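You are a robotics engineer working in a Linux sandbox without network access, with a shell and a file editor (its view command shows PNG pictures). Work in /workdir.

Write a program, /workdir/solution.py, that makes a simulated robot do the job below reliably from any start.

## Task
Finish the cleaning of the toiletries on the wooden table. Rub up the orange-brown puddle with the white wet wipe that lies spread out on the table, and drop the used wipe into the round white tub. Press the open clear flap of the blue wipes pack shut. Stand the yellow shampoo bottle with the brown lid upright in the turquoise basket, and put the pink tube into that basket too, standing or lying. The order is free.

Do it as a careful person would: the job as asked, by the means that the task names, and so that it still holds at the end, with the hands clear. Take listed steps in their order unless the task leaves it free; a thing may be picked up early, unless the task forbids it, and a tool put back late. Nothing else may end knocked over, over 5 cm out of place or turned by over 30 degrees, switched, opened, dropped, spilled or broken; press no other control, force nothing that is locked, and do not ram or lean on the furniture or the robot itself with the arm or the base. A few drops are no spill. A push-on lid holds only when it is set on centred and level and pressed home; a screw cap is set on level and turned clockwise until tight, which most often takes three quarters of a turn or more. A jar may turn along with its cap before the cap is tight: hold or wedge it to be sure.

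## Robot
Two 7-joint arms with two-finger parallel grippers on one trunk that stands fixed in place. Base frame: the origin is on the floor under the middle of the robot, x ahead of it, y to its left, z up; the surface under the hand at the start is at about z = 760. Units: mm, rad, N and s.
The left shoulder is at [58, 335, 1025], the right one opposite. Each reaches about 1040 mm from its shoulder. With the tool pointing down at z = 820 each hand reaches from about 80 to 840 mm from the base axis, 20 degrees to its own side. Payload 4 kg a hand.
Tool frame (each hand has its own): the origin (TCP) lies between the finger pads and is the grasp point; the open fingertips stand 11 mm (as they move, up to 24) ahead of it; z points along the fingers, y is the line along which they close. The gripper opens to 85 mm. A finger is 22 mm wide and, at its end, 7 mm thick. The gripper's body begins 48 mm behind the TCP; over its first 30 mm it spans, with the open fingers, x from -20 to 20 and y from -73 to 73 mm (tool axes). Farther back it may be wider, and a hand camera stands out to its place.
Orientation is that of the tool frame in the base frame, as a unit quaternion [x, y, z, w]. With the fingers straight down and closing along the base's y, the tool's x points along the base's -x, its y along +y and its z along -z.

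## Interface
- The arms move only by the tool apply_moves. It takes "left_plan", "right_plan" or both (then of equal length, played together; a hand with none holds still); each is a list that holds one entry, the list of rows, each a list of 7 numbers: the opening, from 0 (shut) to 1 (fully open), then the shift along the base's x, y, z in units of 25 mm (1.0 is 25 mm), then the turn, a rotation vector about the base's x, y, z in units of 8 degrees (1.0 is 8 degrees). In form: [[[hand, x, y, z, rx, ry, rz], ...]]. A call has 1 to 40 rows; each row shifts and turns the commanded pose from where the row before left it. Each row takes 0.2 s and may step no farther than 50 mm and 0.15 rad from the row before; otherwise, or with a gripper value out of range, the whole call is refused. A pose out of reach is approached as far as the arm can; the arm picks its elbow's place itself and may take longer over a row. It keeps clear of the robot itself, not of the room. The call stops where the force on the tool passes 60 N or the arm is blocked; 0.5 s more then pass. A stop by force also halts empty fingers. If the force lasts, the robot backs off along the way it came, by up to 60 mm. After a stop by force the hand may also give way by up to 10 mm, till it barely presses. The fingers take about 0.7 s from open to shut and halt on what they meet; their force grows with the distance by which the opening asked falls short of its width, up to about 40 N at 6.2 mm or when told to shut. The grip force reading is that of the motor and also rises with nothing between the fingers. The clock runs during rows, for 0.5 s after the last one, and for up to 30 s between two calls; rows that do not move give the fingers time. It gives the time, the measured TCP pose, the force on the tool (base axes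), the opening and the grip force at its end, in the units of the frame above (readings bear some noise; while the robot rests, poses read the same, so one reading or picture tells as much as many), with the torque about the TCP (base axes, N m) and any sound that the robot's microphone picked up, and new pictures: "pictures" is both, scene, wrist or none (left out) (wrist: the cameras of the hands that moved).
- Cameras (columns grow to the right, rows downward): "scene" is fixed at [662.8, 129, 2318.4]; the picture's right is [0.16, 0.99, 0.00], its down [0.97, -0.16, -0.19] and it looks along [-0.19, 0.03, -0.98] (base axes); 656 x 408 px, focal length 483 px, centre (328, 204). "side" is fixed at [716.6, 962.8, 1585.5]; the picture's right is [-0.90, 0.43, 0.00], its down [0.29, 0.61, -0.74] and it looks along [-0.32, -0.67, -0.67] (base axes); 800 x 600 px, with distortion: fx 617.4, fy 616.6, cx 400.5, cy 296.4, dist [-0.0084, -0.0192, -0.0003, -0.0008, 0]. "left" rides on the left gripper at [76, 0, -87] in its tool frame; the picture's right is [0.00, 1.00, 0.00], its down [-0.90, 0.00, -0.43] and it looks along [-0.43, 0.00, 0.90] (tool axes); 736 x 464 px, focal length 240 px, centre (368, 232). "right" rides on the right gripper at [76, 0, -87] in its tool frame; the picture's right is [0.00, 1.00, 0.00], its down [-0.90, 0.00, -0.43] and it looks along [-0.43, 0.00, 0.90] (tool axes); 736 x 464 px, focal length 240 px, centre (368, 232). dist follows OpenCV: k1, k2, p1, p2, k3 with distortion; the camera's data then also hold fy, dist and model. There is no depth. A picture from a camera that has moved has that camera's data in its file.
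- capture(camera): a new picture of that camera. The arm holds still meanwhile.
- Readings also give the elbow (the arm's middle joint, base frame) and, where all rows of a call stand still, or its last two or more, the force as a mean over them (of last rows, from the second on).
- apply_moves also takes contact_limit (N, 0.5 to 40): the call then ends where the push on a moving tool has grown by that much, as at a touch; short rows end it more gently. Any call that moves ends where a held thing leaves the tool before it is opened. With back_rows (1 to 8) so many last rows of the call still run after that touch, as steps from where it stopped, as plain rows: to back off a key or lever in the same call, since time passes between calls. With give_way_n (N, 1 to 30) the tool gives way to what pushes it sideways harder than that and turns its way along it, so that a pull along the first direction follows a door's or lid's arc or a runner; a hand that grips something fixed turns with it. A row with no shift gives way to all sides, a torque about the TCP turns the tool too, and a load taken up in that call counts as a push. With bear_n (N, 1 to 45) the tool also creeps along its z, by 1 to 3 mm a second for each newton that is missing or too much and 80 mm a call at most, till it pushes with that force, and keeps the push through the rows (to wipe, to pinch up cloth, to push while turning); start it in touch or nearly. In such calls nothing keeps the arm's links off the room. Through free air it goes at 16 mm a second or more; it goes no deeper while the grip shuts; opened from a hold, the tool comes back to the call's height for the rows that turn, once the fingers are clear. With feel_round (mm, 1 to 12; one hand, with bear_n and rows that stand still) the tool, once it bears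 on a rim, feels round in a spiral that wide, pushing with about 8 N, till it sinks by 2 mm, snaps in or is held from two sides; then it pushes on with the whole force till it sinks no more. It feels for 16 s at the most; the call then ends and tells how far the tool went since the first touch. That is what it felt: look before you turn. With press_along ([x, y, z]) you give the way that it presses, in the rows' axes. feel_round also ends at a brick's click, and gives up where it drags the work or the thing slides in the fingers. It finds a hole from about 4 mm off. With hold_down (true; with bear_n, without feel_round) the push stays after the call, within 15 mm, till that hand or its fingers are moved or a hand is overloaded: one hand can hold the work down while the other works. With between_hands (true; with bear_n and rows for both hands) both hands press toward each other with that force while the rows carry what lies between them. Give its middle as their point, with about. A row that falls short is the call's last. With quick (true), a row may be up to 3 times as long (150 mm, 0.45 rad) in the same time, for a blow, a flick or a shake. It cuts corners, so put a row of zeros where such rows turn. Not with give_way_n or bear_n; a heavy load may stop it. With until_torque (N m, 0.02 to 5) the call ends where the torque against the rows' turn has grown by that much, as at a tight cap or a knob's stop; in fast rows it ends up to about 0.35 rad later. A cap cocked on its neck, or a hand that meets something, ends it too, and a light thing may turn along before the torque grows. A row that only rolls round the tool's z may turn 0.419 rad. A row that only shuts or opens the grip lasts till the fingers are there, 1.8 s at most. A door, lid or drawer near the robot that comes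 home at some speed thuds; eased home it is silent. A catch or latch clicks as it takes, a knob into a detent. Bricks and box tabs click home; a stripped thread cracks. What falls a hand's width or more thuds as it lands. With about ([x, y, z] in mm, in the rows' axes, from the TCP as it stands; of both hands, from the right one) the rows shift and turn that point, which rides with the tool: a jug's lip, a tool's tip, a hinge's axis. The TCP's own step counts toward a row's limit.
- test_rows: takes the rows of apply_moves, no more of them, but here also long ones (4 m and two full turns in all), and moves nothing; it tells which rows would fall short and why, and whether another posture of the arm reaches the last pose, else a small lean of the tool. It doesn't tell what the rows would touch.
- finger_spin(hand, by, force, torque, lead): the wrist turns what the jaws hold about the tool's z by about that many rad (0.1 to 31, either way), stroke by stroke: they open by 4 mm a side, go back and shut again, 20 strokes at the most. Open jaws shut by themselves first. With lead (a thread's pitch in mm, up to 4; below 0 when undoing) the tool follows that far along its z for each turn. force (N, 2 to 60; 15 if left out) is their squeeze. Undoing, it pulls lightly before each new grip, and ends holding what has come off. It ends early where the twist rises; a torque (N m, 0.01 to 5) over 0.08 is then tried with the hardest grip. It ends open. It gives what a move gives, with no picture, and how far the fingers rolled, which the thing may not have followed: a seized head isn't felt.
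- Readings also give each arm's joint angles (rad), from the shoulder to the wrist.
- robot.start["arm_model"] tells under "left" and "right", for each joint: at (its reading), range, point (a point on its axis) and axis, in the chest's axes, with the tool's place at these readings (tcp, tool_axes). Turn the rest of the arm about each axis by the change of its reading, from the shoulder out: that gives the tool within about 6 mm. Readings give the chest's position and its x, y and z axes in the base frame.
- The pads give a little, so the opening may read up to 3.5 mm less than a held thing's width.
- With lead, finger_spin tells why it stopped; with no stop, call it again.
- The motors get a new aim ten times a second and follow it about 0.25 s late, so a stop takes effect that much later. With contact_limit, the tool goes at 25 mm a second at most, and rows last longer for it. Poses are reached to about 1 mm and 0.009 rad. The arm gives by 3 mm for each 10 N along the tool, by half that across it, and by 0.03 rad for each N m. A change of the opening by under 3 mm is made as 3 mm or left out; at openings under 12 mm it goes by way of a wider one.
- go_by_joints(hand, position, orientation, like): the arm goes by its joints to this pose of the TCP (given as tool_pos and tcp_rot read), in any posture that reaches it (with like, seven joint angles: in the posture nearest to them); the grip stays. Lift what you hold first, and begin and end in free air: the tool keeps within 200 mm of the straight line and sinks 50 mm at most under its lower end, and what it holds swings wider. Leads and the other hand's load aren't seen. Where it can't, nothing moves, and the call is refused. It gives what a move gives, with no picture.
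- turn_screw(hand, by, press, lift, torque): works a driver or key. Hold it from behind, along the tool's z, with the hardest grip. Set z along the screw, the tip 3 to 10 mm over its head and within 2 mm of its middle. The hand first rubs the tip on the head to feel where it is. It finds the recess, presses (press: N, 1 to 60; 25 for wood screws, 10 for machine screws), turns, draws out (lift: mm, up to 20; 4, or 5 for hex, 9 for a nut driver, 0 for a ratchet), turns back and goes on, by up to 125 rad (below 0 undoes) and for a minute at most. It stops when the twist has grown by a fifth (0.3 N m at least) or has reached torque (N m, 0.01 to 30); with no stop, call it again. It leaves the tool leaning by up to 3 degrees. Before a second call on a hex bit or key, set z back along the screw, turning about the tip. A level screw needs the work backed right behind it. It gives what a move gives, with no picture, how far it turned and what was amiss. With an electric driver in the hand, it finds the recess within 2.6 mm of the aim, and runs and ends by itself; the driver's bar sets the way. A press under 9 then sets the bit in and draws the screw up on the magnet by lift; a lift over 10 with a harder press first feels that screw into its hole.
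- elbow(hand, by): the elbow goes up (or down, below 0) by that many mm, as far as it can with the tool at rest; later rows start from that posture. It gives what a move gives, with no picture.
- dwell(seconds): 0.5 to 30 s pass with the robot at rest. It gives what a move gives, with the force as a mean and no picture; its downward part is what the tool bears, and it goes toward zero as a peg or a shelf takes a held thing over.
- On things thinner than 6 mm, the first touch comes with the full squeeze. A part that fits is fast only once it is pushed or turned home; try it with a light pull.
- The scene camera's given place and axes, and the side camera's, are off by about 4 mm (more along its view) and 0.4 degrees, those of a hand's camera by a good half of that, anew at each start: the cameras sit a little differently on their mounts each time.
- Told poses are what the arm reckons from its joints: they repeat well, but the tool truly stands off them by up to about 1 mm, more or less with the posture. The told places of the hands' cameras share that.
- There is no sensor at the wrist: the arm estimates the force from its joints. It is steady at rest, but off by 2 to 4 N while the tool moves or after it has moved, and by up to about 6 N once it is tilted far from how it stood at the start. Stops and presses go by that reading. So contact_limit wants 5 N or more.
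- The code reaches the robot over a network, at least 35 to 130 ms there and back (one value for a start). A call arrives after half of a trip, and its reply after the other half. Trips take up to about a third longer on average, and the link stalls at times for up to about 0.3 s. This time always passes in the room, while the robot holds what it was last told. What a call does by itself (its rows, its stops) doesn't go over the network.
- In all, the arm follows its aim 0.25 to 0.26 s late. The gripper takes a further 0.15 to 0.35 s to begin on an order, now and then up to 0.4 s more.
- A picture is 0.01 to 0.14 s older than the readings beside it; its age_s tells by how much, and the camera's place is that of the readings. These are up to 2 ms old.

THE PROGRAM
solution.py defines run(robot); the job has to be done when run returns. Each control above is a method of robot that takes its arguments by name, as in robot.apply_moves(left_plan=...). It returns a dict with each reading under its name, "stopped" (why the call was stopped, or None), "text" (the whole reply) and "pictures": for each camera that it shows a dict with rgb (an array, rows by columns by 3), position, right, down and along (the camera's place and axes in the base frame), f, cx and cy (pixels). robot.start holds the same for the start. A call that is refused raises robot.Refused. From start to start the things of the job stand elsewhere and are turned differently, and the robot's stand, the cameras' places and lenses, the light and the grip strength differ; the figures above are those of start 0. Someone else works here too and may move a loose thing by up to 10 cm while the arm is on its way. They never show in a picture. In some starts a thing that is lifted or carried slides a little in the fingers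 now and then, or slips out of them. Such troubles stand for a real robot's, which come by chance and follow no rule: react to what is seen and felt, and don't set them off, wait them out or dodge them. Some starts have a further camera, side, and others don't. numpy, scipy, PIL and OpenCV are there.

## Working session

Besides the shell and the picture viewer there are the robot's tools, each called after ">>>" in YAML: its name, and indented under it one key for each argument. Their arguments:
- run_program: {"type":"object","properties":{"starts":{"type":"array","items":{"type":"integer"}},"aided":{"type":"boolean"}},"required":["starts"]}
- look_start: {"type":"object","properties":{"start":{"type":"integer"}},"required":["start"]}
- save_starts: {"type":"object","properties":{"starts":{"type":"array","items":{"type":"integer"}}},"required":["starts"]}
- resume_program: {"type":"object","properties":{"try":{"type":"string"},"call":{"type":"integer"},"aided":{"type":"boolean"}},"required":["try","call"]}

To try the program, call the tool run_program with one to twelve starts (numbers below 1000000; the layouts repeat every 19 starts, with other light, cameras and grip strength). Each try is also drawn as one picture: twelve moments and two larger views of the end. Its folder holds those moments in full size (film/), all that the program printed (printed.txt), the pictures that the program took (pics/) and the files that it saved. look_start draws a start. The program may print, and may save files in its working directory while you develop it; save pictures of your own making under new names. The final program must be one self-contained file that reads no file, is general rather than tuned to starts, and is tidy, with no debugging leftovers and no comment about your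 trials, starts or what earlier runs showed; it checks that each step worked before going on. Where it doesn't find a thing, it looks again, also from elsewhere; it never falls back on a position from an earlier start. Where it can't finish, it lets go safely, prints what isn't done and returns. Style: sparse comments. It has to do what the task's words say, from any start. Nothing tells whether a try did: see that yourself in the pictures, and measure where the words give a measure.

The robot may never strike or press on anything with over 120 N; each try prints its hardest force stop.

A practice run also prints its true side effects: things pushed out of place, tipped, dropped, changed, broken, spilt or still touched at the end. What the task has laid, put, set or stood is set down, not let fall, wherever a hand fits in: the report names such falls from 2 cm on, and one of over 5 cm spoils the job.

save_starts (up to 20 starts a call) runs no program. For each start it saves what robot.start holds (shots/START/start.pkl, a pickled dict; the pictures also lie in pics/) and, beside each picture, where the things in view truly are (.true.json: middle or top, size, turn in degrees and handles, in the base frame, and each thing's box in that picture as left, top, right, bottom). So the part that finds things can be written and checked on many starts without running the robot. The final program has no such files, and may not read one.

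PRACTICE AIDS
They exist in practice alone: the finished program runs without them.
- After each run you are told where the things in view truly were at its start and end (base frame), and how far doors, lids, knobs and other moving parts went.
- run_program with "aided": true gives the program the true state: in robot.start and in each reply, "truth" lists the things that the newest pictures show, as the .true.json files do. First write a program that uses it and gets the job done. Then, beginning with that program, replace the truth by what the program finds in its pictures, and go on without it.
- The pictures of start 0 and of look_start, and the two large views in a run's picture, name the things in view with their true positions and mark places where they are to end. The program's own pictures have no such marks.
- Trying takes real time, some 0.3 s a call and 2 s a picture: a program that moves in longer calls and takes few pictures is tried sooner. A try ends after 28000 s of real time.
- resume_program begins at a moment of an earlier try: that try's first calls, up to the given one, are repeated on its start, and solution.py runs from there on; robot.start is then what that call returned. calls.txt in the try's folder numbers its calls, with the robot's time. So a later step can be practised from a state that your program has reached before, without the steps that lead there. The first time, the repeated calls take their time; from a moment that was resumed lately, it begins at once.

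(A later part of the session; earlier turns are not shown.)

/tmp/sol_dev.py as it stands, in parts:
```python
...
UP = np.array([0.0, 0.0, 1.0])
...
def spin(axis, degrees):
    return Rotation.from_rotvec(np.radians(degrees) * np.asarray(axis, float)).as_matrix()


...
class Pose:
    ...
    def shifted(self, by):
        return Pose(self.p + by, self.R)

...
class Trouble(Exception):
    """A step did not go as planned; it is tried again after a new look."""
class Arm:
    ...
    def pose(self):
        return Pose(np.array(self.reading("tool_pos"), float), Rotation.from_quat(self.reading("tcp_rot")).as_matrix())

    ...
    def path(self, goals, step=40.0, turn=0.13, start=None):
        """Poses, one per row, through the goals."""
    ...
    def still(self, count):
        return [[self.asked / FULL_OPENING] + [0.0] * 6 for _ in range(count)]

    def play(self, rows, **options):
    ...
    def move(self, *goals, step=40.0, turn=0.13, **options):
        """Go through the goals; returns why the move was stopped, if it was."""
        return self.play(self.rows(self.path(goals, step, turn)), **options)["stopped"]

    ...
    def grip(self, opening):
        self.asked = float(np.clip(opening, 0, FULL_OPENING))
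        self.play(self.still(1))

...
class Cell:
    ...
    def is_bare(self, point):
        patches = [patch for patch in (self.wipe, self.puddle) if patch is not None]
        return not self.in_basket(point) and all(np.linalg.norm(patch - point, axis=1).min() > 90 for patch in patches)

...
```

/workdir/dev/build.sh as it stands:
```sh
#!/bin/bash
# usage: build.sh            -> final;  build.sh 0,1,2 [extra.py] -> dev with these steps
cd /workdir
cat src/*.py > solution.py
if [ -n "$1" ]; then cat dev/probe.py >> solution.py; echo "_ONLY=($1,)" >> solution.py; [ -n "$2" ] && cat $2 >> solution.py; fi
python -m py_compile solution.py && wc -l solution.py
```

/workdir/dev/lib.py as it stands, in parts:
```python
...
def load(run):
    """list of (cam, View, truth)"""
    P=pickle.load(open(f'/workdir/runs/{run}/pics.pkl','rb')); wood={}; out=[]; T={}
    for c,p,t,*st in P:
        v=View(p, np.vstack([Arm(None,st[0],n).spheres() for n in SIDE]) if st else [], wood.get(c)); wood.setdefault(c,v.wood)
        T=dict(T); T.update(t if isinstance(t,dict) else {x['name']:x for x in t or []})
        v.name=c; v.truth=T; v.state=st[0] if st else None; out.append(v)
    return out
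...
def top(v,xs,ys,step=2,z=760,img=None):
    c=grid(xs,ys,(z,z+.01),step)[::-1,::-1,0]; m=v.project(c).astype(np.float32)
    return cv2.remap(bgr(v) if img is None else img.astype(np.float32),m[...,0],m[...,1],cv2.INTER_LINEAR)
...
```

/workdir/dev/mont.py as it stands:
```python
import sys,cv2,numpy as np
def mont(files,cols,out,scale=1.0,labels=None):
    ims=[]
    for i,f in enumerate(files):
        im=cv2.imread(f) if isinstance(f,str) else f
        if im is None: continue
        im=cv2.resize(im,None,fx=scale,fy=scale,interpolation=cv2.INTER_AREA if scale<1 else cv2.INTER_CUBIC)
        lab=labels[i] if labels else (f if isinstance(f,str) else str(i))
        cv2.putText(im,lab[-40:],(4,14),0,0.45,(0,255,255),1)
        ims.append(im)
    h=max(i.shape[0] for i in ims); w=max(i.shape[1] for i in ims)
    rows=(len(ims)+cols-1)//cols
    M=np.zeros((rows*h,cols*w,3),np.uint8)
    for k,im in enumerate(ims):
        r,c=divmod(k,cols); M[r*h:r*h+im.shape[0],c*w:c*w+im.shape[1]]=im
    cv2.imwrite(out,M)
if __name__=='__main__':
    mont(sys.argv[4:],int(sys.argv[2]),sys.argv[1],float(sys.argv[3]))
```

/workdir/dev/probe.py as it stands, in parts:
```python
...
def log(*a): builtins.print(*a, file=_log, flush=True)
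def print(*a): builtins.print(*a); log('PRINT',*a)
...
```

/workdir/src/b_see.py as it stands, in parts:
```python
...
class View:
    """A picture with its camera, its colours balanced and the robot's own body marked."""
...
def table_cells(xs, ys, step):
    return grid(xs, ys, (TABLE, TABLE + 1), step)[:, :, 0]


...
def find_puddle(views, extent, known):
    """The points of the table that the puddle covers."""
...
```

```bash
cd /workdir && mkdir -p backup && cp -r src backup/src_014 && for s in 64 66 67 69 70 71 72 73 74 75; do grep -B1 click runs/014_start$s/log.txt | grep -o 'F \[[^]]*\]' | tr '\n' ' '; grep -c STAIN runs/014_start$s/log.txt; done; cat > dev/endcheck.py <<'E'
from lib import *
# puddle before / after from the pictures that a run took (works without the probe)
import json
def pics(run):
    fs=sorted(glob.glob(f'/workdir/runs/{run}/pics/*.png')); out=[]
    for f in fs:
        j=f[:-4]+'.json'
        out.append((f,json.load(open(j)) if os.path.exists(j) else None))
    return out
if __name__=='__main__':
    for f,j in pics(sys.argv[1])[:8]: print(f,j)
E
python dev/endcheck.py 014_start64 | cut -c1-400; ls runs/014_start64 runs/014_start64/film; ls runs/014_start64/pics | wc -l
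```

```text
F [-2, 0, 10] F [-2, 1, 13] 1
F [-3, -1, 11] F [-3, -1, 11] 1
F [-3, -1, 12] F [0, 0, 13] 1
F [0, -2, 1] 1
F [-2, 0, 10] F [-2, 0, 12] 1
F [-2, -1, 12] F [-1, -1, 12] 1
F [0, 1, -1] 1
F [-1, 0, 1] 1
F [-2, 0, 1] 1
F [-2, -2, 10] F [-2, -2, 10] 1
/workdir/runs/014_start64/pics/000_left.png {'position': [327.5, 221.9, 1194.5], 'right': [-0.0004, 1.0, 0.0006], 'down': [0.9021, 0.0001, 0.4316], 'along': [0.4316, 0.0007, -0.9021], 'f': 239.5, 'cx': 368.0, 'cy': 232.0, 'age_s': 0.042}
/workdir/runs/014_start64/pics/000_right.png {'position': [292.7, -67.7, 1241.9], 'right': [-0.0007, 1.0, 0.0015], 'down': [0.9028, -0.0, 0.4301], 'along': [0.4301, 0.0017, -0.9028], 'f': 239.5, 'cx': 368.0, 'cy': 232.0, 'age_s': 0.031}
/workdir/runs/014_start64/pics/000_scene.png {'position': [672.2, -90.4, 1963.0], 'right': [0.587, 0.8096, 0.0], 'down': [0.7446, -0.5398, -0.3927], 'along': [-0.3179, 0.2305, -0.9197], 'f': 411.9, 'cx': 328.0, 'cy': 204.0, 'age_s': 0.047}
/workdir/runs/014_start64/pics/000_side.png {'position': [593.6, 989.1, 1685.7], 'right': [-0.9704, 0.2414, 0.0], 'down': [0.1764, 0.7091, -0.6827], 'along': [-0.1648, -0.6625, -0.7307], 'f': 609.6, 'cx': 400.5, 'cy': 296.4, 'fy': 608.7, 'dist': [-0.0084, -0.0192, -0.0003, -0.0008, 0], 'model': 'radial', 'age_s': 0.036}
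/workdir/runs/014_start64/pics/004_scene.png {'position': [672.2, -90.4, 1963.0], 'right': [0.587, 0.8096, 0.0], 'down': [0.7446, -0.5398, -0.3927], 'along': [-0.3179, 0.2305, -0.9197], 'f': 411.9, 'cx': 328.0, 'cy': 204.0, 'age_s': 0.029}
/workdir/runs/014_start64/pics/005_right.png {'position': [462.8, -338.9, 1202.8], 'right': [0.4733, -0.881, -0.0025], 'down': [-0.8021, -0.4296, -0.4149], 'along': [0.3645, 0.1984, -0.9099], 'f': 239.5, 'cx': 368.0, 'cy': 232.0, 'age_s': 0.044}
/workdir/runs/014_start64/pics/006_left.png {'position': [464.9, 337.4, 1203.8], 'right': [-0.4724, -0.8814, -0.0042], 'down': [-0.8021, 0.4319, -0.4123], 'along': [0.3653, -0.1914, -0.911], 'f': 239.5, 'cx': 368.0, 'cy': 232.0, 'age_s': 0.018}
/workdir/runs/014_start64/pics/007_side.png {'position': [593.6, 989.1, 1685.7], 'right': [-0.9704, 0.2414, 0.0], 'down': [0.1764, 0.7091, -0.6827], 'along': [-0.1648, -0.6625, -0.7307], 'f': 609.6, 'cx': 400.5, 'cy': 296.4, 'fy': 608.7, 'dist': [-0.0084, -0.0192, -0.0003, -0.0008, 0], 'model': 'radial', 'age_s': 0.019}
runs/014_start64:
calls.txt
film
film.png
log.txt
pics
pics.pkl
printed.txt
solution.py

runs/014_start64/film:
00_0s.png
01_27s.png
02_37s.png
03_55s.png
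04_82s.png
05_96s.png
06_121s.png
07_148s.png
08_175s.png
09_209s.png
10_255s.png
11_283s.png
156
```

```bash
cd /workdir && cat > dev/endcheck.py <<'E'
from lib import *
import json
def view(f):
    j=json.load(open(f[:-4]+'.json')); j['rgb']=cv2.imread(f)[:,:,::-1]; return View(j,[])
a=[];b=[];lab=[]
for run in sorted(glob.glob(f'/workdir/runs/{sys.argv[1]}_start*')):
    fs=sorted(glob.glob(run+'/pics/*_left.png'))
    if len(fs)<4: continue
    V=[view(f) for f in fs[1:3]]; ext=np.array([[300,560],[-20,300]]); p=find_puddle(V,ext,[]); c=p.mean(0) if p is not None else np.array([420,150])
    xs,ys=c[0]+np.array([-75,75]),c[1]+np.array([-75,75])
    last=[f for f in fs if abs(json.load(open(f[:-4]+'.json'))['position'][2]-V[1].position[2])<2 and abs(json.load(open(f[:-4]+'.json'))['position'][0]-V[1].position[0])<2][-1]
    a.append(top(V[1],xs,ys,1.2)); b.append(top(view(last),xs,ys,1.2)); lab.append(run.split('start')[1])
mont(a+b,len(a),'/tmp/m.png',1,lab+['']*len(b))
E
python dev/endcheck.py 014
```

```text
(no output)
```

View /tmp/m.png

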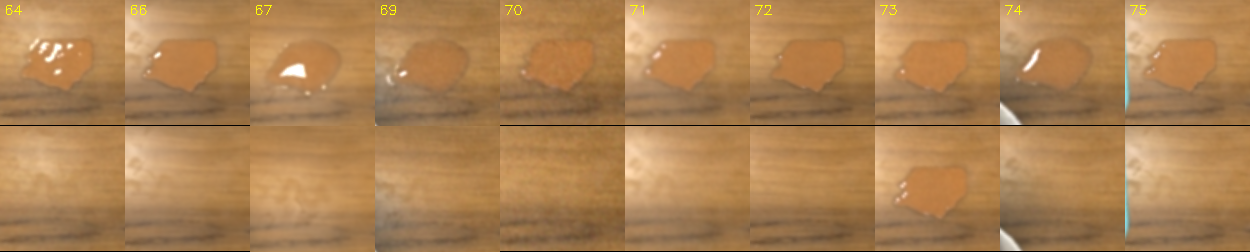

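```bash
cd /workdir && grep -E 'PUDDLE|STAIN|PRINT' runs/014_start73/log.txt; tail -22 runs/014_start73/log.txt | grep '#' | cut -c1-140; for f in runs/014_start73/pics/*_left.json; do python -c "
import json,sys; print('$f'[-14:], json.load(open('$f'))['position'])"; done | sed -n '2,3p;$p'; ls runs/014_start73/pics/*_left.png | tail -4
```

```text
  PUDDLE (array([404., 101., 760.]), 3942)
  PUDDLE (array([404., 101., 760.]), 3897)
  PUDDLE (array([404., 102., 760.]), 3825)
  PUDDLE (array([404., 101., 760.]), 3897)
  STAIN False pic 60
   #144 t=272.8 l 11 [261, 443, 860] F [1, 1, 0] op 3.9 q [-0.5, 0.2, 0.0, 2.4, -0.0, 0.5, 1.8]  
   #145 t=274.8 l 1 [261, 443, 860] F [1, 1, 0] op 44.4 q [-0.5, 0.2, 0.0, 2.4, -0.0, 0.5, 1.8]  
   #146 t=276.2 l 3 [261, 443, 860] F [1, 1, 0] op 44.4 q [-0.5, 0.2, 0.0, 2.4, -0.0, 0.5, 1.8]  
   #147 t=278.2 l 7 [260, 443, 990] F [-1, 1, 0] op 44.4 q [-0.5, -0.1, 0.0, 2.2, 0.0, 1.1, 1.8]  
   #148 t=279.4 l 3 [260, 443, 1070] F [0, 0, -1] op 44.4 q [-0.5, -0.2, -0.0, 2.0, -0.0, 1.4, 1.8]  
   #149 t=283.2 l go_by_joints [480, 330, 1090] F [0, 0, 1] op 44.4 q [0.0, -0.1, 0.5, 2.2, -1.0, 0.8, 1.6]  
   #150 t=284.6 l 1 [479, 330, 1090] F [0, 0, 0] op 84.9 q [0.0, -0.1, 0.5, 2.2, -1.0, 0.7, 1.6]  
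   #155 t=287.5 l 5 [411, 331, 1111] F [1, -1, 0] op 84.9 q [-0.2, -0.1, -0.1, 1.8, -0.1, 1.2, 0.4]  
   #157 t=289.6 l 5 [479, 330, 1089] F [-1, 0, 0] op 84.9 q [0.1, -0.1, 0.5, 2.2, -1.0, 0.7, 1.6]  
   #158 t=291.8 r 5 [410, -330, 1110] F [1, -2, 0] op 85.1 q [0.1, -0.1, 0.2, 1.8, -0.1, 1.2, 0.4]  
   #160 t=293.9 r 5 [480, -330, 1090] F [0, -4, -1] op 85.1 q [0.6, -0.2, 0.9, 2.2, -0.9, 0.7, 1.5]  
/006_left.json [464.4, 338.4, 1204.4]
/009_left.json [454.0, 318.5, 1215.4]
/181_left.json [454.3, 319.1, 1217.6]
runs/014_start73/pics/161_left.png
runs/014_start73/pics/166_left.png
runs/014_start73/pics/178_left.png
runs/014_start73/pics/181_left.png
```

```bash
cd /workdir && sed -i 's/^    last=.*/    last=fs[-1]/' dev/endcheck.py && python dev/endcheck.py 014 && cat > dev/inject_drop.py <<'E'

# ---- DEV: drop the held thing once, somewhere on its way ----
_carry=carry; _dropped=set(); _rng=np.random.default_rng()
def carry(cell, spots):
    g=cell.grasp
    if g.name in _DROP and g.name not in _dropped:
        _dropped.add(g.name); arm=g.arm
        b=cell.things['basket'].p; here=arm.pose
        k=int(abs(robot_seed(cell)))%3
        if g.name=='bottle' and k==0:
            _carry(cell,spots); log('INJECT drop over basket')
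            R=spin(arm.pose.R[:,1],20)@arm.pose.R; arm.move(Pose(arm.pose.p-25*UP,R))
        else:
            sp=[(s,np.linalg.norm(s[:2]-(here.p[:2]*.6+b[:2]*.4))/100) for s in table_cells(*(cell.extent+[150,-200]),40).reshape(-1,3) if cell.is_bare(s) and np.linalg.norm(s-b)>220]
            _carry(cell,sp); log('INJECT drop over table')
            R=spin(arm.pose.R[:,1],25*(-1)**k)@arm.pose.R; arm.move(Pose(arm.pose.p-70*UP,R))
        arm.grip(80); arm.play(arm.still(5)); arm.move(arm.pose.shifted(90*UP)); arm.grip(0)
        raise Trouble('injected drop')
    return _carry(cell,spots)
def robot_seed(cell): return cell.robot.start['left_tool_pos'][0]*10
_DROP=('bottle','tube')
E
dev/build.sh 0,1 dev/inject_drop.py
```

```text
1306 solution.py
```

View /tmp/m.png

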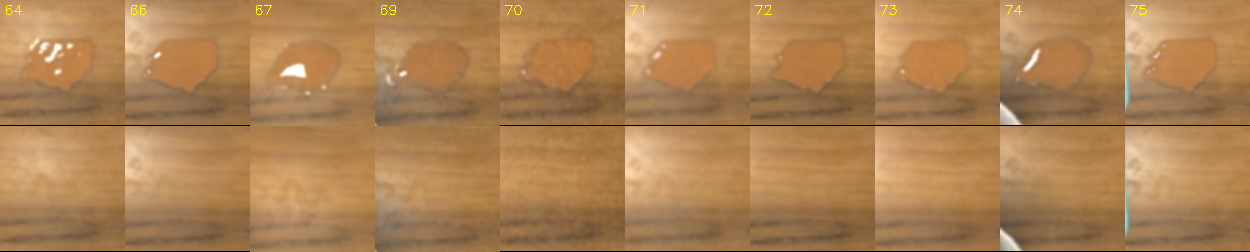

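>>> run_program:
  starts: [76,77,78,79,80,81]
  aided: true

```text
start 76: the program ran to its end; ended at 284 s after 165 calls; force stops 0; side effects: none; picture: runs/015_start76/film.png
truly, at the start (base frame, mm): wet wipe middle [371.0, 25.0, 761.0], its own corners [[451.0, 91.0, 760.0], [273.0, 61.0, 760.0], [280.0, 24.0, 761.0], [457.0, 54.0, 761.0]], 66% lying open; waste tub middle [305.0, 598.0, 813.0], turned 102.0 degrees; wipes pack flap middle [434.0, -246.0, 823.0], turned to 120.0 degrees (shut 0.0, open 176.0); shampoo bottle middle [636.0, -201.0, 833.0], turned -23.0 degrees; basket top [569.0, 480.0, 764.0], turned -22.0 degrees; face wash tube middle [854.0, 272.0, 833.0], turned -82.0 degrees; plastic basket middle [569.0, 480.0, 800.0], turned -22.0 degrees; shampoo bottle lid middle [636.0, -201.0, 915.0], turned to -0.0 degrees (shut 0.0, open 150.0); wipes pack middle [427.0, -204.0, 778.0], turned -170.0 degrees; bottle cap middle [840.0, -97.0, 932.0], turned -90.0 degrees
truly, at the end (base frame, mm): wet wipe middle [371.0, 25.0, 761.0], its own corners [[451.0, 91.0, 760.0], [273.0, 61.0, 760.0], [280.0, 24.0, 761.0], [457.0, 54.0, 761.0]], 66% lying open; waste tub middle [305.0, 598.0, 813.0], turned 102.0 degrees; wipes pack flap middle [434.0, -246.0, 823.0], turned to 120.0 degrees (shut 0.0, open 176.0); shampoo bottle middle [621.0, 461.0, 836.0], turned 65.0 degrees; basket top [569.0, 480.0, 764.0], turned -22.0 degrees; face wash tube middle [522.0, 499.0, 836.0], turned 23.0 degrees; plastic basket middle [569.0, 480.0, 800.0], turned -22.0 degrees; shampoo bottle lid middle [621.0, 461.0, 918.0], turned to -0.0 degrees (shut 0.0, open 150.0); wipes pack middle [427.0, -204.0, 778.0], turned -170.0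 degrees; tube cap middle [522.0, 499.0, 774.0], turned 23.0 degrees; bottle cap middle [852.0, 188.0, 924.0], turned -87.0 degrees; body wash bottle lid middle [838.0, -198.0, 889.0], turned to -0.0 degrees (shut 0.0, open 150.0); sun lotion tube middle [833.0, -304.0, 833.0], turned -98.0 degrees
truly, parts that move: wipes pack flap turns from 0 (shut) to 176 (open) degrees: 120 at the start, 120 to 120 on the way, 120 at the end; shampoo bottle lid turns from 0 (shut) to 150 (open) degrees: -0 at the start, -0 to -0 on the way, -0 at the end; body wash bottle lid turns from 0 (shut) to 150 (open) degrees: -0 at the start, -0 to -0 on the way, -0 at the end; soap pump slides from 0 (shut) to 13 (open) mm: -0 at the start, -0 to -0 on the way, -0 at the end
Looking again: injected drop.
Looking again: injected drop.
Not done: the puddle is not rubbed up.

start 77: the program ran to its end; ended at 508 s after 272 calls; force stops 0; side effects: none; picture: runs/015_start77/film.png
truly, at the start (base frame, mm): wet wipe middle [371.0, -25.0, 761.0], its own corners [[451.0, 41.0, 760.0], [273.0, 11.0, 760.0], [280.0, -26.0, 761.0], [457.0, 4.0, 761.0]], 66% lying open; waste tub middle [292.0, 428.0, 813.0], turned 172.0 degrees; wipes pack flap middle [434.0, -296.0, 823.0], turned to 120.0 degrees (shut 0.0, open 176.0); shampoo bottle middle [521.0, 105.0, 833.0], turned -2.0 degrees; basket top [598.0, 352.0, 764.0], turned 89.0 degrees; face wash tube middle [854.0, 222.0, 833.0], turned -82.0 degrees; plastic basket middle [598.0, 352.0, 800.0], turned 89.0 degrees; shampoo bottle lid middle [521.0, 105.0, 915.0], turned to -0.0 degrees (shut 0.0, open 150.0); wipes pack middle [427.0, -254.0, 778.0], turned -170.0 degrees; bottle cap middle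 [840.0, -147.0, 932.0], turned -90.0 degrees; bottle cap middle [854.0, -59.0, 920.0], turned -88.0 degrees
truly, at the end (base frame, mm): wet wipe middle [371.0, -25.0, 761.0], its own corners [[451.0, 41.0, 760.0], [273.0, 11.0, 760.0], [280.0, -26.0, 761.0], [457.0, 4.0, 761.0]], 66% lying open; waste tub middle [292.0, 428.0, 813.0], turned 172.0 degrees; wipes pack flap middle [434.0, -296.0, 823.0], turned to 120.0 degrees (shut 0.0, open 176.0); shampoo bottle middle [583.0, 324.0, 836.0], turned 48.0 degrees; basket top [598.0, 352.0, 764.0], turned 89.0 degrees; face wash tube middle [778.0, 169.0, 775.0], turned 108.0 degrees; plastic basket middle [598.0, 352.0, 800.0], turned 89.0 degrees; shampoo bottle lid middle [583.0, 324.0, 918.0], turned to -0.0 degrees (shut 0.0, open 150.0); wipes pack middle [427.0, -254.0, 778.0], turned -170.0 degrees; body wash bottle lid middle [838.0, -248.0, 889.0], turned to -0.0 degrees (shut 0.0, open 150.0); tube cap middle [719.0, 151.0, 781.0], turned 108.0 degrees; bottle cap middle [840.0, -147.0, 932.0], turned -90.0 degrees; sun lotion tube middle [833.0, -354.0, 833.0], turned -98.0 degrees; bottle cap middle [852.0, 138.0, 924.0], turned -87.0 degrees
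truly, parts that move: wipes pack flap turns from 0 (shut) to 176 (open) degrees: 120 at the start, 120 to 120 on the way, 120 at the end; shampoo bottle lid turns from 0 (shut) to 150 (open) degrees: -0 at the start, -0 to -0 on the way, -0 at the end; body wash bottle lid turns from 0 (shut) to 150 (open) degrees: -0 at the start, -0 to -0 on the way, -0 at the end
Looking again: injected drop.
Looking again: no way to take hold of the tube.
Looking again: no way to take hold of the tube.
Looking again: no way to take hold of the tube.
Looking again: no way to take hold of the tube.
Looking again: no way to take hold of the tube.
Looking again: injected drop.
Looking again: the right arm did not reach its goal.
Looking again: the right arm did not reach its goal.
Not done: the pink tube is not in the basket.
Not done: the puddle is not rubbed up.

start 78: the program ran to its end; ended at 331 s after 200 calls; force stops 0; side effects: yellow bottle was dropped, not set down; shampoo bottle was let fall 11 cm into its place; picture: runs/015_start78/film.png
truly, at the start (base frame, mm): wet wipe middle [371.0, 25.0, 761.0], its own corners [[451.0, 91.0, 760.0], [273.0, 61.0, 760.0], [280.0, 24.0, 761.0], [457.0, 54.0, 761.0]], 66% lying open; waste tub middle [325.0, 514.0, 813.0], turned -178.0 degrees; wipes pack flap middle [434.0, -246.0, 823.0], turned to 120.0 degrees (shut 0.0, open 176.0); shampoo bottle middle [701.0, 119.0, 833.0], turned 84.0 degrees; basket top [699.0, 406.0, 764.0], turned -103.0 degrees; face wash tube middle [854.0, 272.0, 833.0], turned -82.0 degrees; plastic basket middle [699.0, 406.0, 800.0], turned -103.0 degrees; shampoo bottle lid middle [701.0, 119.0, 915.0], turned to -0.0 degrees (shut 0.0, open 150.0); wipes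 pack middle [427.0, -204.0, 778.0], turned -170.0 degrees; bottle cap middle [852.0, 188.0, 924.0], turned -87.0 degrees
truly, at the end (base frame, mm): wet wipe middle [371.0, 25.0, 761.0], its own corners [[451.0, 91.0, 760.0], [273.0, 61.0, 760.0], [280.0, 24.0, 761.0], [457.0, 54.0, 761.0]], 66% lying open; waste tub middle [325.0, 514.0, 813.0], turned -178.0 degrees; wipes pack flap middle [434.0, -246.0, 823.0], turned to 120.0 degrees (shut 0.0, open 176.0); shampoo bottle middle [694.0, 340.0, 836.0], turned 169.0 degrees; basket top [700.0, 405.0, 764.0], turned -102.0 degrees; face wash tube middle [710.0, 455.0, 836.0], turned 159.0 degrees; plastic basket middle [700.0, 405.0, 800.0], turned -102.0 degrees; shampoo bottle lid middle [694.0, 340.0, 918.0], turned to -0.0 degrees (shut 0.0, open 150.0); wipes pack middle [427.0, -204.0, 778.0], turned -170.0 degrees; tube cap middle [710.0, 455.0, 774.0], turned 159.0 degrees; body wash bottle lid middle [838.0, -198.0, 889.0], turned to -0.0 degrees (shut 0.0, open 150.0); bottle cap middle [852.0, 188.0, 924.0], turned -87.0 degrees; sun lotion tube middle [833.0, -304.0, 833.0], turned -98.0 degrees
truly, parts that move: wipes pack flap turns from 0 (shut) to 176 (open) degrees: 120 at the start, 120 to 120 on the way, 120 at the end; shampoo bottle lid turns from 0 (shut) to 150 (open) degrees: -0 at the start, -0 to -0 on the way, -0 at the end; body wash bottle lid turns from 0 (shut) to 150 (open) degrees: -0 at the start, -0 to -0 on the way, -0 at the end; soap pump slides from 0 (shut) to 13 (open) mm: -0 at the start, -0 to -0 on the way, -0 at the end
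Looking again: injected drop.
Looking again: injected drop.
Looking again: the tube was not found.
Looking again: the tube was not found.
Looking again: the tube was not found.
Looking again: the tube was not found.
Not done: the pink tube is not in the basket.
Not done: the puddle is not rubbed up.

start 79: the program ran to its end; ended at 325 s after 185 calls; force stops 0; side effects: yellow bottle was dropped, not set down; shampoo bottle was let fall 10 cm into its place; face wash tube was let fall 5 cm into its place; picture: runs/015_start79/film.png
truly, at the start (base frame, mm): wet wipe middle [371.0, -75.0, 761.0], its own corners [[451.0, -9.0, 760.0], [273.0, -39.0, 760.0], [280.0, -76.0, 761.0], [457.0, -46.0, 761.0]], 66% lying open; waste tub middle [477.0, 482.0, 813.0], turned -162.0 degrees; wipes pack flap middle [434.0, -346.0, 823.0], turned to 120.0 degrees (shut 0.0, open 176.0); shampoo bottle middle [704.0, -226.0, 833.0], turned -9.0 degrees; basket top [625.0, 188.0, 764.0], turned 63.0 degrees; face wash tube middle [854.0, 172.0, 833.0], turned -82.0 degrees; plastic basket middle [625.0, 188.0, 800.0], turned 63.0 degrees; wipes pack middle [427.0, -304.0, 778.0], turned -170.0 degrees; shampoo bottle lid middle [704.0, -226.0, 915.0], turned to -0.0 degrees (shut 0.0, open 150.0)
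truly, at the end (base frame, mm): wet wipe middle [371.0, -75.0, 761.0], its own corners [[451.0, -9.0, 760.0], [273.0, -39.0, 760.0], [280.0, -76.0, 761.0], [457.0, -46.0, 761.0]], 66% lying open; waste tub middle [477.0, 482.0, 813.0], turned -162.0 degrees; wipes pack flap middle [434.0, -346.0, 823.0], turned to 120.0 degrees (shut 0.0, open 176.0); shampoo bottle middle [663.0, 188.0, 836.0], turned -6.0 degrees; basket top [629.0, 187.0, 764.0], turned 63.0 degrees; face wash tube middle [688.0, 16.0, 775.0], turned -170.0 degrees; plastic basket middle [629.0, 187.0, 800.0], turned 63.0 degrees; shampoo bottle lid middle [663.0, 188.0, 918.0], turned to -0.0 degrees (shut 0.0, open 150.0); wipes pack middle [427.0, -304.0, 778.0], turned -170.0 degrees; body wash bottle lid middle [838.0, -298.0, 889.0], turned to -0.0 degrees (shut 0.0, open 150.0); bottle cap middle [840.0, -197.0, 932.0], turned -90.0 degrees; sponge middle [550.0, 620.0, 776.0]; sun lotion tube middle [833.0, -404.0, 833.0], turned -98.0 degrees
truly, parts that move: wipes pack flap turns from 0 (shut) to 176 (open) degrees: 120 at the start, 120 to 120 on the way, 120 at the end; shampoo bottle lid turns from 0 (shut) to 150 (open) degrees: -0 at the start, -0 to -0 on the way, -0 at the end; body wash bottle lid turns from 0 (shut) to 150 (open) degrees: -0 at the start, -0 to -0 on the way, -0 at the end; soap pump slides from 0 (shut) to 13 (open) mm: -0 at the start, -0 to -0 on the way, -0 at the end
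Looking again: injected drop.
Looking again: no way to take hold of the tube.
Looking again: no way to take hold of the tube.
Looking again: no way to take hold of the tube.
Looking again: no way to take hold of the tube.
Looking again: no way to take hold of the tube.
Looking again: injected drop.
Not done: the pink tube is not in the basket.
Not done: the puddle is not rubbed up.

start 80: the program ran to its end; ended at 373 s after 210 calls; force stops 0; side effects: yellow bottle was dropped, not set down; shampoo bottle was let fall 11 cm into its place; face wash tube was let fall 4 cm into its place; picture: runs/015_start80/film.png
truly, at the start (base frame, mm): wet wipe middle [371.0, -75.0, 761.0], its own corners [[451.0, -9.0, 760.0], [273.0, -39.0, 760.0], [280.0, -76.0, 761.0], [457.0, -46.0, 761.0]], 66% lying open; waste tub middle [285.0, 510.0, 813.0], turned 106.0 degrees; wipes pack flap middle [434.0, -346.0, 823.0], turned to 120.0 degrees (shut 0.0, open 176.0); shampoo bottle middle [586.0, -8.0, 833.0], turned 3.0 degrees; basket top [649.0, 352.0, 764.0], turned 44.0 degrees; face wash tube middle [854.0, 172.0, 833.0], turned -82.0 degrees; plastic basket middle [649.0, 352.0, 800.0], turned 44.0 degrees; shampoo bottle lid middle [586.0, -8.0, 915.0], turned to -0.0 degrees (shut 0.0, open 150.0); wipes pack middle [427.0, -304.0, 778.0], turned -170.0 degrees
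truly, at the end (base frame, mm): wet wipe middle [371.0, -75.0, 761.0], its own corners [[451.0, -9.0, 760.0], [273.0, -39.0, 760.0], [280.0, -76.0, 761.0], [457.0, -46.0, 761.0]], 66% lying open; waste tub middle [285.0, 510.0, 813.0], turned 106.0 degrees; wipes pack flap middle [434.0, -346.0, 823.0], turned to 120.0 degrees (shut 0.0, open 176.0); shampoo bottle middle [711.0, 368.0, 836.0], turned -13.0 degrees; basket top [650.0, 351.0, 764.0], turned 43.0 degrees; face wash tube middle [650.0, 150.0, 775.0], turned -135.0 degrees; plastic basket middle [650.0, 351.0, 800.0], turned 43.0 degrees; shampoo bottle lid middle [711.0, 368.0, 918.0], turned to -0.0 degrees (shut 0.0, open 150.0); wipes pack middle [427.0, -304.0, 778.0], turned -170.0 degrees; body wash bottle lid middle [838.0, -298.0, 889.0], turned to -0.0 degrees (shut 0.0, open 150.0); bottle cap middle [840.0, -197.0, 932.0], turned -90.0 degrees; sponge middle [550.0, 620.0, 776.0]; tube cap middle [694.0, 106.0, 781.0], turned -135.0 degrees; sun lotion tube middle [833.0, -404.0, 833.0], turned -98.0 degrees
truly, parts that move: wipes pack flap turns from 0 (shut) to 176 (open) degrees: 120 at the start, 120 to 120 on the way, 120 at the end; shampoo bottle lid turns from 0 (shut) to 150 (open) degrees: -0 at the start, -0 to -0 on the way, -0 at the end; body wash bottle lid turns from 0 (shut) to 150 (open) degrees: -0 at the start, -0 to -0 on the way, -0 at the end; soap pump slides from 0 (shut) to 13 (open) mm: -0 at the start, -0 to -0 on the way, -0 at the end
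Looking again: injected drop.
Looking again: no way to take hold of the tube.
Looking again: no way to take hold of the tube.
Looking again: no way to take hold of the tube.
Looking again: no way to take hold of the tube.
Looking again: no way to take hold of the tube.
Looking again: 413.72001532940794 is not a number from -400 to 400.
Looking again: injected drop.
Not done: the pink tube is not in the basket.
Not done: the puddle is not rubbed up.

start 81: the program ran to its end; ended at 273 s after 163 calls; force stops 0; side effects: none; picture: runs/015_start81/film.png
truly, at the start (base frame, mm): wet wipe middle [371.0, 25.0, 761.0], its own corners [[451.0, 91.0, 760.0], [273.0, 61.0, 760.0], [280.0, 24.0, 761.0], [457.0, 54.0, 761.0]], 66% lying open; waste tub middle [309.0, 441.0, 813.0], turned 90.0 degrees; wipes pack flap middle [434.0, -246.0, 823.0], turned to 120.0 degrees (shut 0.0, open 176.0); shampoo bottle middle [517.0, -62.0, 833.0], turned 77.0 degrees; basket top [630.0, 456.0, 764.0], turned -21.0 degrees; face wash tube middle [854.0, 272.0, 833.0], turned -82.0 degrees; plastic basket middle [630.0, 456.0, 800.0], turned -21.0 degrees; shampoo bottle lid middle [517.0, -62.0, 915.0], turned to -0.0 degrees (shut 0.0, open 150.0); wipes pack middle [427.0, -204.0, 778.0], turned -170.0 degrees; bottle cap middle [840.0, -97.0, 932.0], turned -90.0 degrees
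truly, at the end (base frame, mm): wet wipe middle [371.0, 25.0, 761.0], its own corners [[451.0, 91.0, 760.0], [273.0, 61.0, 760.0], [280.0, 24.0, 761.0], [457.0, 54.0, 761.0]], 66% lying open; waste tub middle [309.0, 441.0, 813.0], turned 90.0 degrees; wipes pack flap middle [434.0, -246.0, 823.0], turned to 120.0 degrees (shut 0.0, open 176.0); shampoo bottle middle [602.0, 465.0, 836.0], turned 115.0 degrees; basket top [630.0, 456.0, 764.0], turned -21.0 degrees; face wash tube middle [679.0, 436.0, 836.0], turned 63.0 degrees; plastic basket middle [630.0, 456.0, 800.0], turned -21.0 degrees; shampoo bottle lid middle [602.0, 465.0, 918.0], turned to -0.0 degrees (shut 0.0, open 150.0); wipes pack middle [427.0, -204.0, 778.0], turned -170.0 degrees; tube cap middle [679.0, 436.0, 774.0], turned 63.0 degrees; bottle cap middle [852.0, 188.0, 924.0], turned -87.0 degrees; body wash bottle lid middle [838.0, -198.0, 889.0], turned to -0.0 degrees (shut 0.0, open 150.0); sun lotion tube middle [833.0, -304.0, 833.0], turned -98.0 degrees
truly, parts that move: wipes pack flap turns from 0 (shut) to 176 (open) degrees: 120 at the start, 120 to 120 on the way, 120 at the end; shampoo bottle lid turns from 0 (shut) to 150 (open) degrees: -0 at the start, -0 to -0 on the way, -0 at the end; body wash bottle lid turns from 0 (shut) to 150 (open) degrees: -0 at the start, -0 to -0 on the way, -0 at the end; soap pump slides from 0 (shut) to 13 (open) mm: -0 at the start, -0 to -0 on the way, -0 at the end
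Looking again: injected drop.
Looking again: injected drop.
Not done: the puddle is not rubbed up.
```

```bash
cd /workdir && for s in 77 79 80; do grep -E 'SEE tube|PLAN tube' runs/015_start$s/log.txt | sed -n '4,7p' | cut -c1-150; done; echo; grep -E 'SEE (tube|bottle)' runs/015_start78/log.txt | tail -10 | cut -c1-150; echo; grep -E 'PLAN' runs/015_start{76,77,78,81}/log.txt | grep -v NONE | cut -c1-120; grep -B4 'did not reach' runs/015_start77/log.txt | cut -c1-170; grep -B3 '413.7' runs/015_start80/log.txt | cut -c1-170
```

```text
  SEE tube [776.0, 170.0, 777.0] yaw 106 tilt 93 q0.90 | true ([778.0, 169.0, 775.0], 108.0, 85) pic 24
PLAN tube NONE dt 0.1
  SEE tube [777.0, 170.0, 777.0] yaw 106 tilt 93 q0.89 | true ([778.0, 169.0, 775.0], 108.0, 85) pic 34
PLAN tube NONE dt 0.1
  SEE tube [689.0, 13.0, 777.0] yaw -169 tilt 93 q0.63 | true ([688.0, 16.0, 775.0], -170.0, 85) pic 24
PLAN tube NONE dt 0.4
  SEE tube [688.0, 13.0, 777.0] yaw -169 tilt 93 q0.63 | true ([688.0, 16.0, 775.0], -170.0, 85) pic 34
PLAN tube NONE dt 0.4
  SEE tube [650.0, 150.0, 777.0] yaw -135 tilt 93 q0.53 | true ([650.0, 150.0, 775.0], -135.0, 85) pic 24
PLAN tube NONE dt 1.0
  SEE tube [650.0, 151.0, 777.0] yaw -136 tilt 93 q0.54 | true ([650.0, 150.0, 775.0], -135.0, 85) pic 34
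PLAN tube NONE dt 0.4

  SEE bottle [692.0, 342.0, 837.0] yaw 169 tilt 0 q0.82 | true ([694.0, 340.0, 836.0], 169.0, 0) pic 60
  SEE tube [707.0, 457.0, 837.0] yaw 161 tilt 0 q0.29 | true ([710.0, 455.0, 836.0], 159.0, 180) pic 60
  SEE bottle [691.0, 342.0, 837.0] yaw 169 tilt 0 q0.83 | true ([694.0, 340.0, 836.0], 169.0, 0) pic 70
  SEE tube [707.0, 457.0, 837.0] yaw 160 tilt 0 q0.27 | true ([710.0, 455.0, 836.0], 159.0, 180) pic 70
  SEE bottle [692.0, 342.0, 837.0] yaw 169 tilt 0 q0.83 | true ([694.0, 340.0, 836.0], 169.0, 0) pic 80
  SEE tube [707.0, 457.0, 837.0] yaw 160 tilt 0 q0.27 | true ([710.0, 455.0, 836.0], 159.0, 180) pic 80
  SEE bottle [692.0, 343.0, 837.0] yaw 169 tilt 0 q0.83 | true ([694.0, 340.0, 836.0], 169.0, 0) pic 90
  SEE tube [706.0, 457.0, 837.0] yaw 160 tilt 0 q0.27 | true ([710.0, 455.0, 836.0], 159.0, 180) pic 90
  SEE bottle [692.0, 342.0, 837.0] yaw -11 tilt 0 q0.83 | true ([694.0, 340.0, 836.0], 169.0, 0) pic 100
  SEE tube [706.0, 457.0, 837.0] yaw 161 tilt 0 q0.26 | true ([710.0, 455.0, 836.0], 159.0, 180) pic 100

runs/015_start76/log.txt:PLAN tube left cost 1.06 h 96 w 26 az -61 tilt 68 cam 0.92 dt 1.6
runs/015_start76/log.txt:PLAN tube left cost 1.86 h 96 w 58 az 13 tilt 55 cam 0.82 dt 1.8
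runs/015_start76/log.txt:PLAN bottle left cost 0.24 h 115 w 35 az -24 tilt 53 cam 0.79 dt 2.5
runs/015_start76/log.txt:PLAN bottle left cost 0.41 h 115 w 35 az -28 tilt 53 cam 0.79 dt 2.3
runs/015_start77/log.txt:PLAN tube left cost 0.81 h 96 w 26 az -63 tilt 60 cam 0.87 dt 2.2
runs/015_start77/log.txt:PLAN bottle right cost 0.21 h 115 w 35 az -1 tilt 53 cam 0.79 dt 1.8
runs/015_start77/log.txt:PLAN bottle right cost 0.21 h 115 w 35 az 2 tilt 53 cam 0.79 dt 1.2
runs/015_start77/log.txt:PLAN bottle right cost 0.21 h 115 w 35 az 2 tilt 53 cam 0.79 dt 1.5
runs/015_start78/log.txt:PLAN tube left cost 1.16 h 96 w 26 az -54 tilt 53 cam 0.79 dt 2.9
runs/015_start78/log.txt:PLAN tube left cost 1.75 h 95 w 58 az 134 tilt 26 cam -0.43 dt 6.5
runs/015_start78/log.txt:PLAN bottle left cost 0.33 h 115 w 35 az -96 tilt 53 cam 0.79 dt 2.1
runs/015_start81/log.txt:PLAN tube left cost 1.03 h 96 w 26 az -61 tilt 68 cam 0.92 dt 1.3
runs/015_start81/log.txt:PLAN tube left cost 1.65 h 95 w 58 az 132 tilt 26 cam -0.43 dt 4.0
runs/015_start81/log.txt:PLAN bottle left cost 0.21 h 115 w 35 az -95 tilt 53 cam 0.79 dt 3.1
runs/015_start81/log.txt:PLAN bottle left cost 0.21 h 115 w 35 az -92 tilt 53 cam 0.79 dt 1.1
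   #201 t=367.0 r 5 [548, 232, 1003] F [-3, 2, -2] op 36.1 q [-2.2, -0.6, -3.1, 1.6, -2.3, -0.1, 2.2]  
      TRUE shampoo bottle [554.0, 232.0, 962.0] -> [555.0, 236.0, 961.0] 43.0 1 
   #202 t=368.7 r 5 [552, 241, 1004] F [-1, 1, -5] op 36.1 q [-2.3, -0.6, -3.1, 1.5, -2.8, -0.1, 2.8]  
      TRUE shampoo bottle [555.0, 236.0, 961.0] -> [559.0, 244.0, 962.0] 45.0 2 
PRINT Looking again: the right arm did not reach its goal.
--
   #245 t=455.6 r 4 [574, 317, 1081] F [1, 1, -2] op 35.6 q [-2.2, -0.7, -3.1, 1.1, -3.0, -0.4, 3.0]  
      TRUE shampoo bottle [580.0, 316.0, 1051.0] -> [581.0, 321.0, 1040.0] 47.0 2 
   #246 t=456.4 r 3 [574, 322, 1074] F [0, 0, -2] op 35.6 q [-2.2, -0.7, -3.1, 1.1, -3.0, -0.4, 3.0]  
      TRUE shampoo bottle [581.0, 321.0, 1040.0] -> [582.0, 326.0, 1032.0] 48.0 2 
PRINT Looking again: the right arm did not reach its goal.
  PUDDLE (array([403., 100., 760.]), 3762)
PLAN bottle left cost 0.21 h 115 w 35 az 1 tilt 53 cam 0.79 dt 1.7
   #144 t=257.2 l 10 [522, -12, 919] F [1, 2, 1] op 58.4 q [-1.5, -1.7, -1.1, 1.9, -1.7, 1.2, 0.2]  
PRINT Looking again: 413.72001532940794 is not a number from -400 to 400.
```

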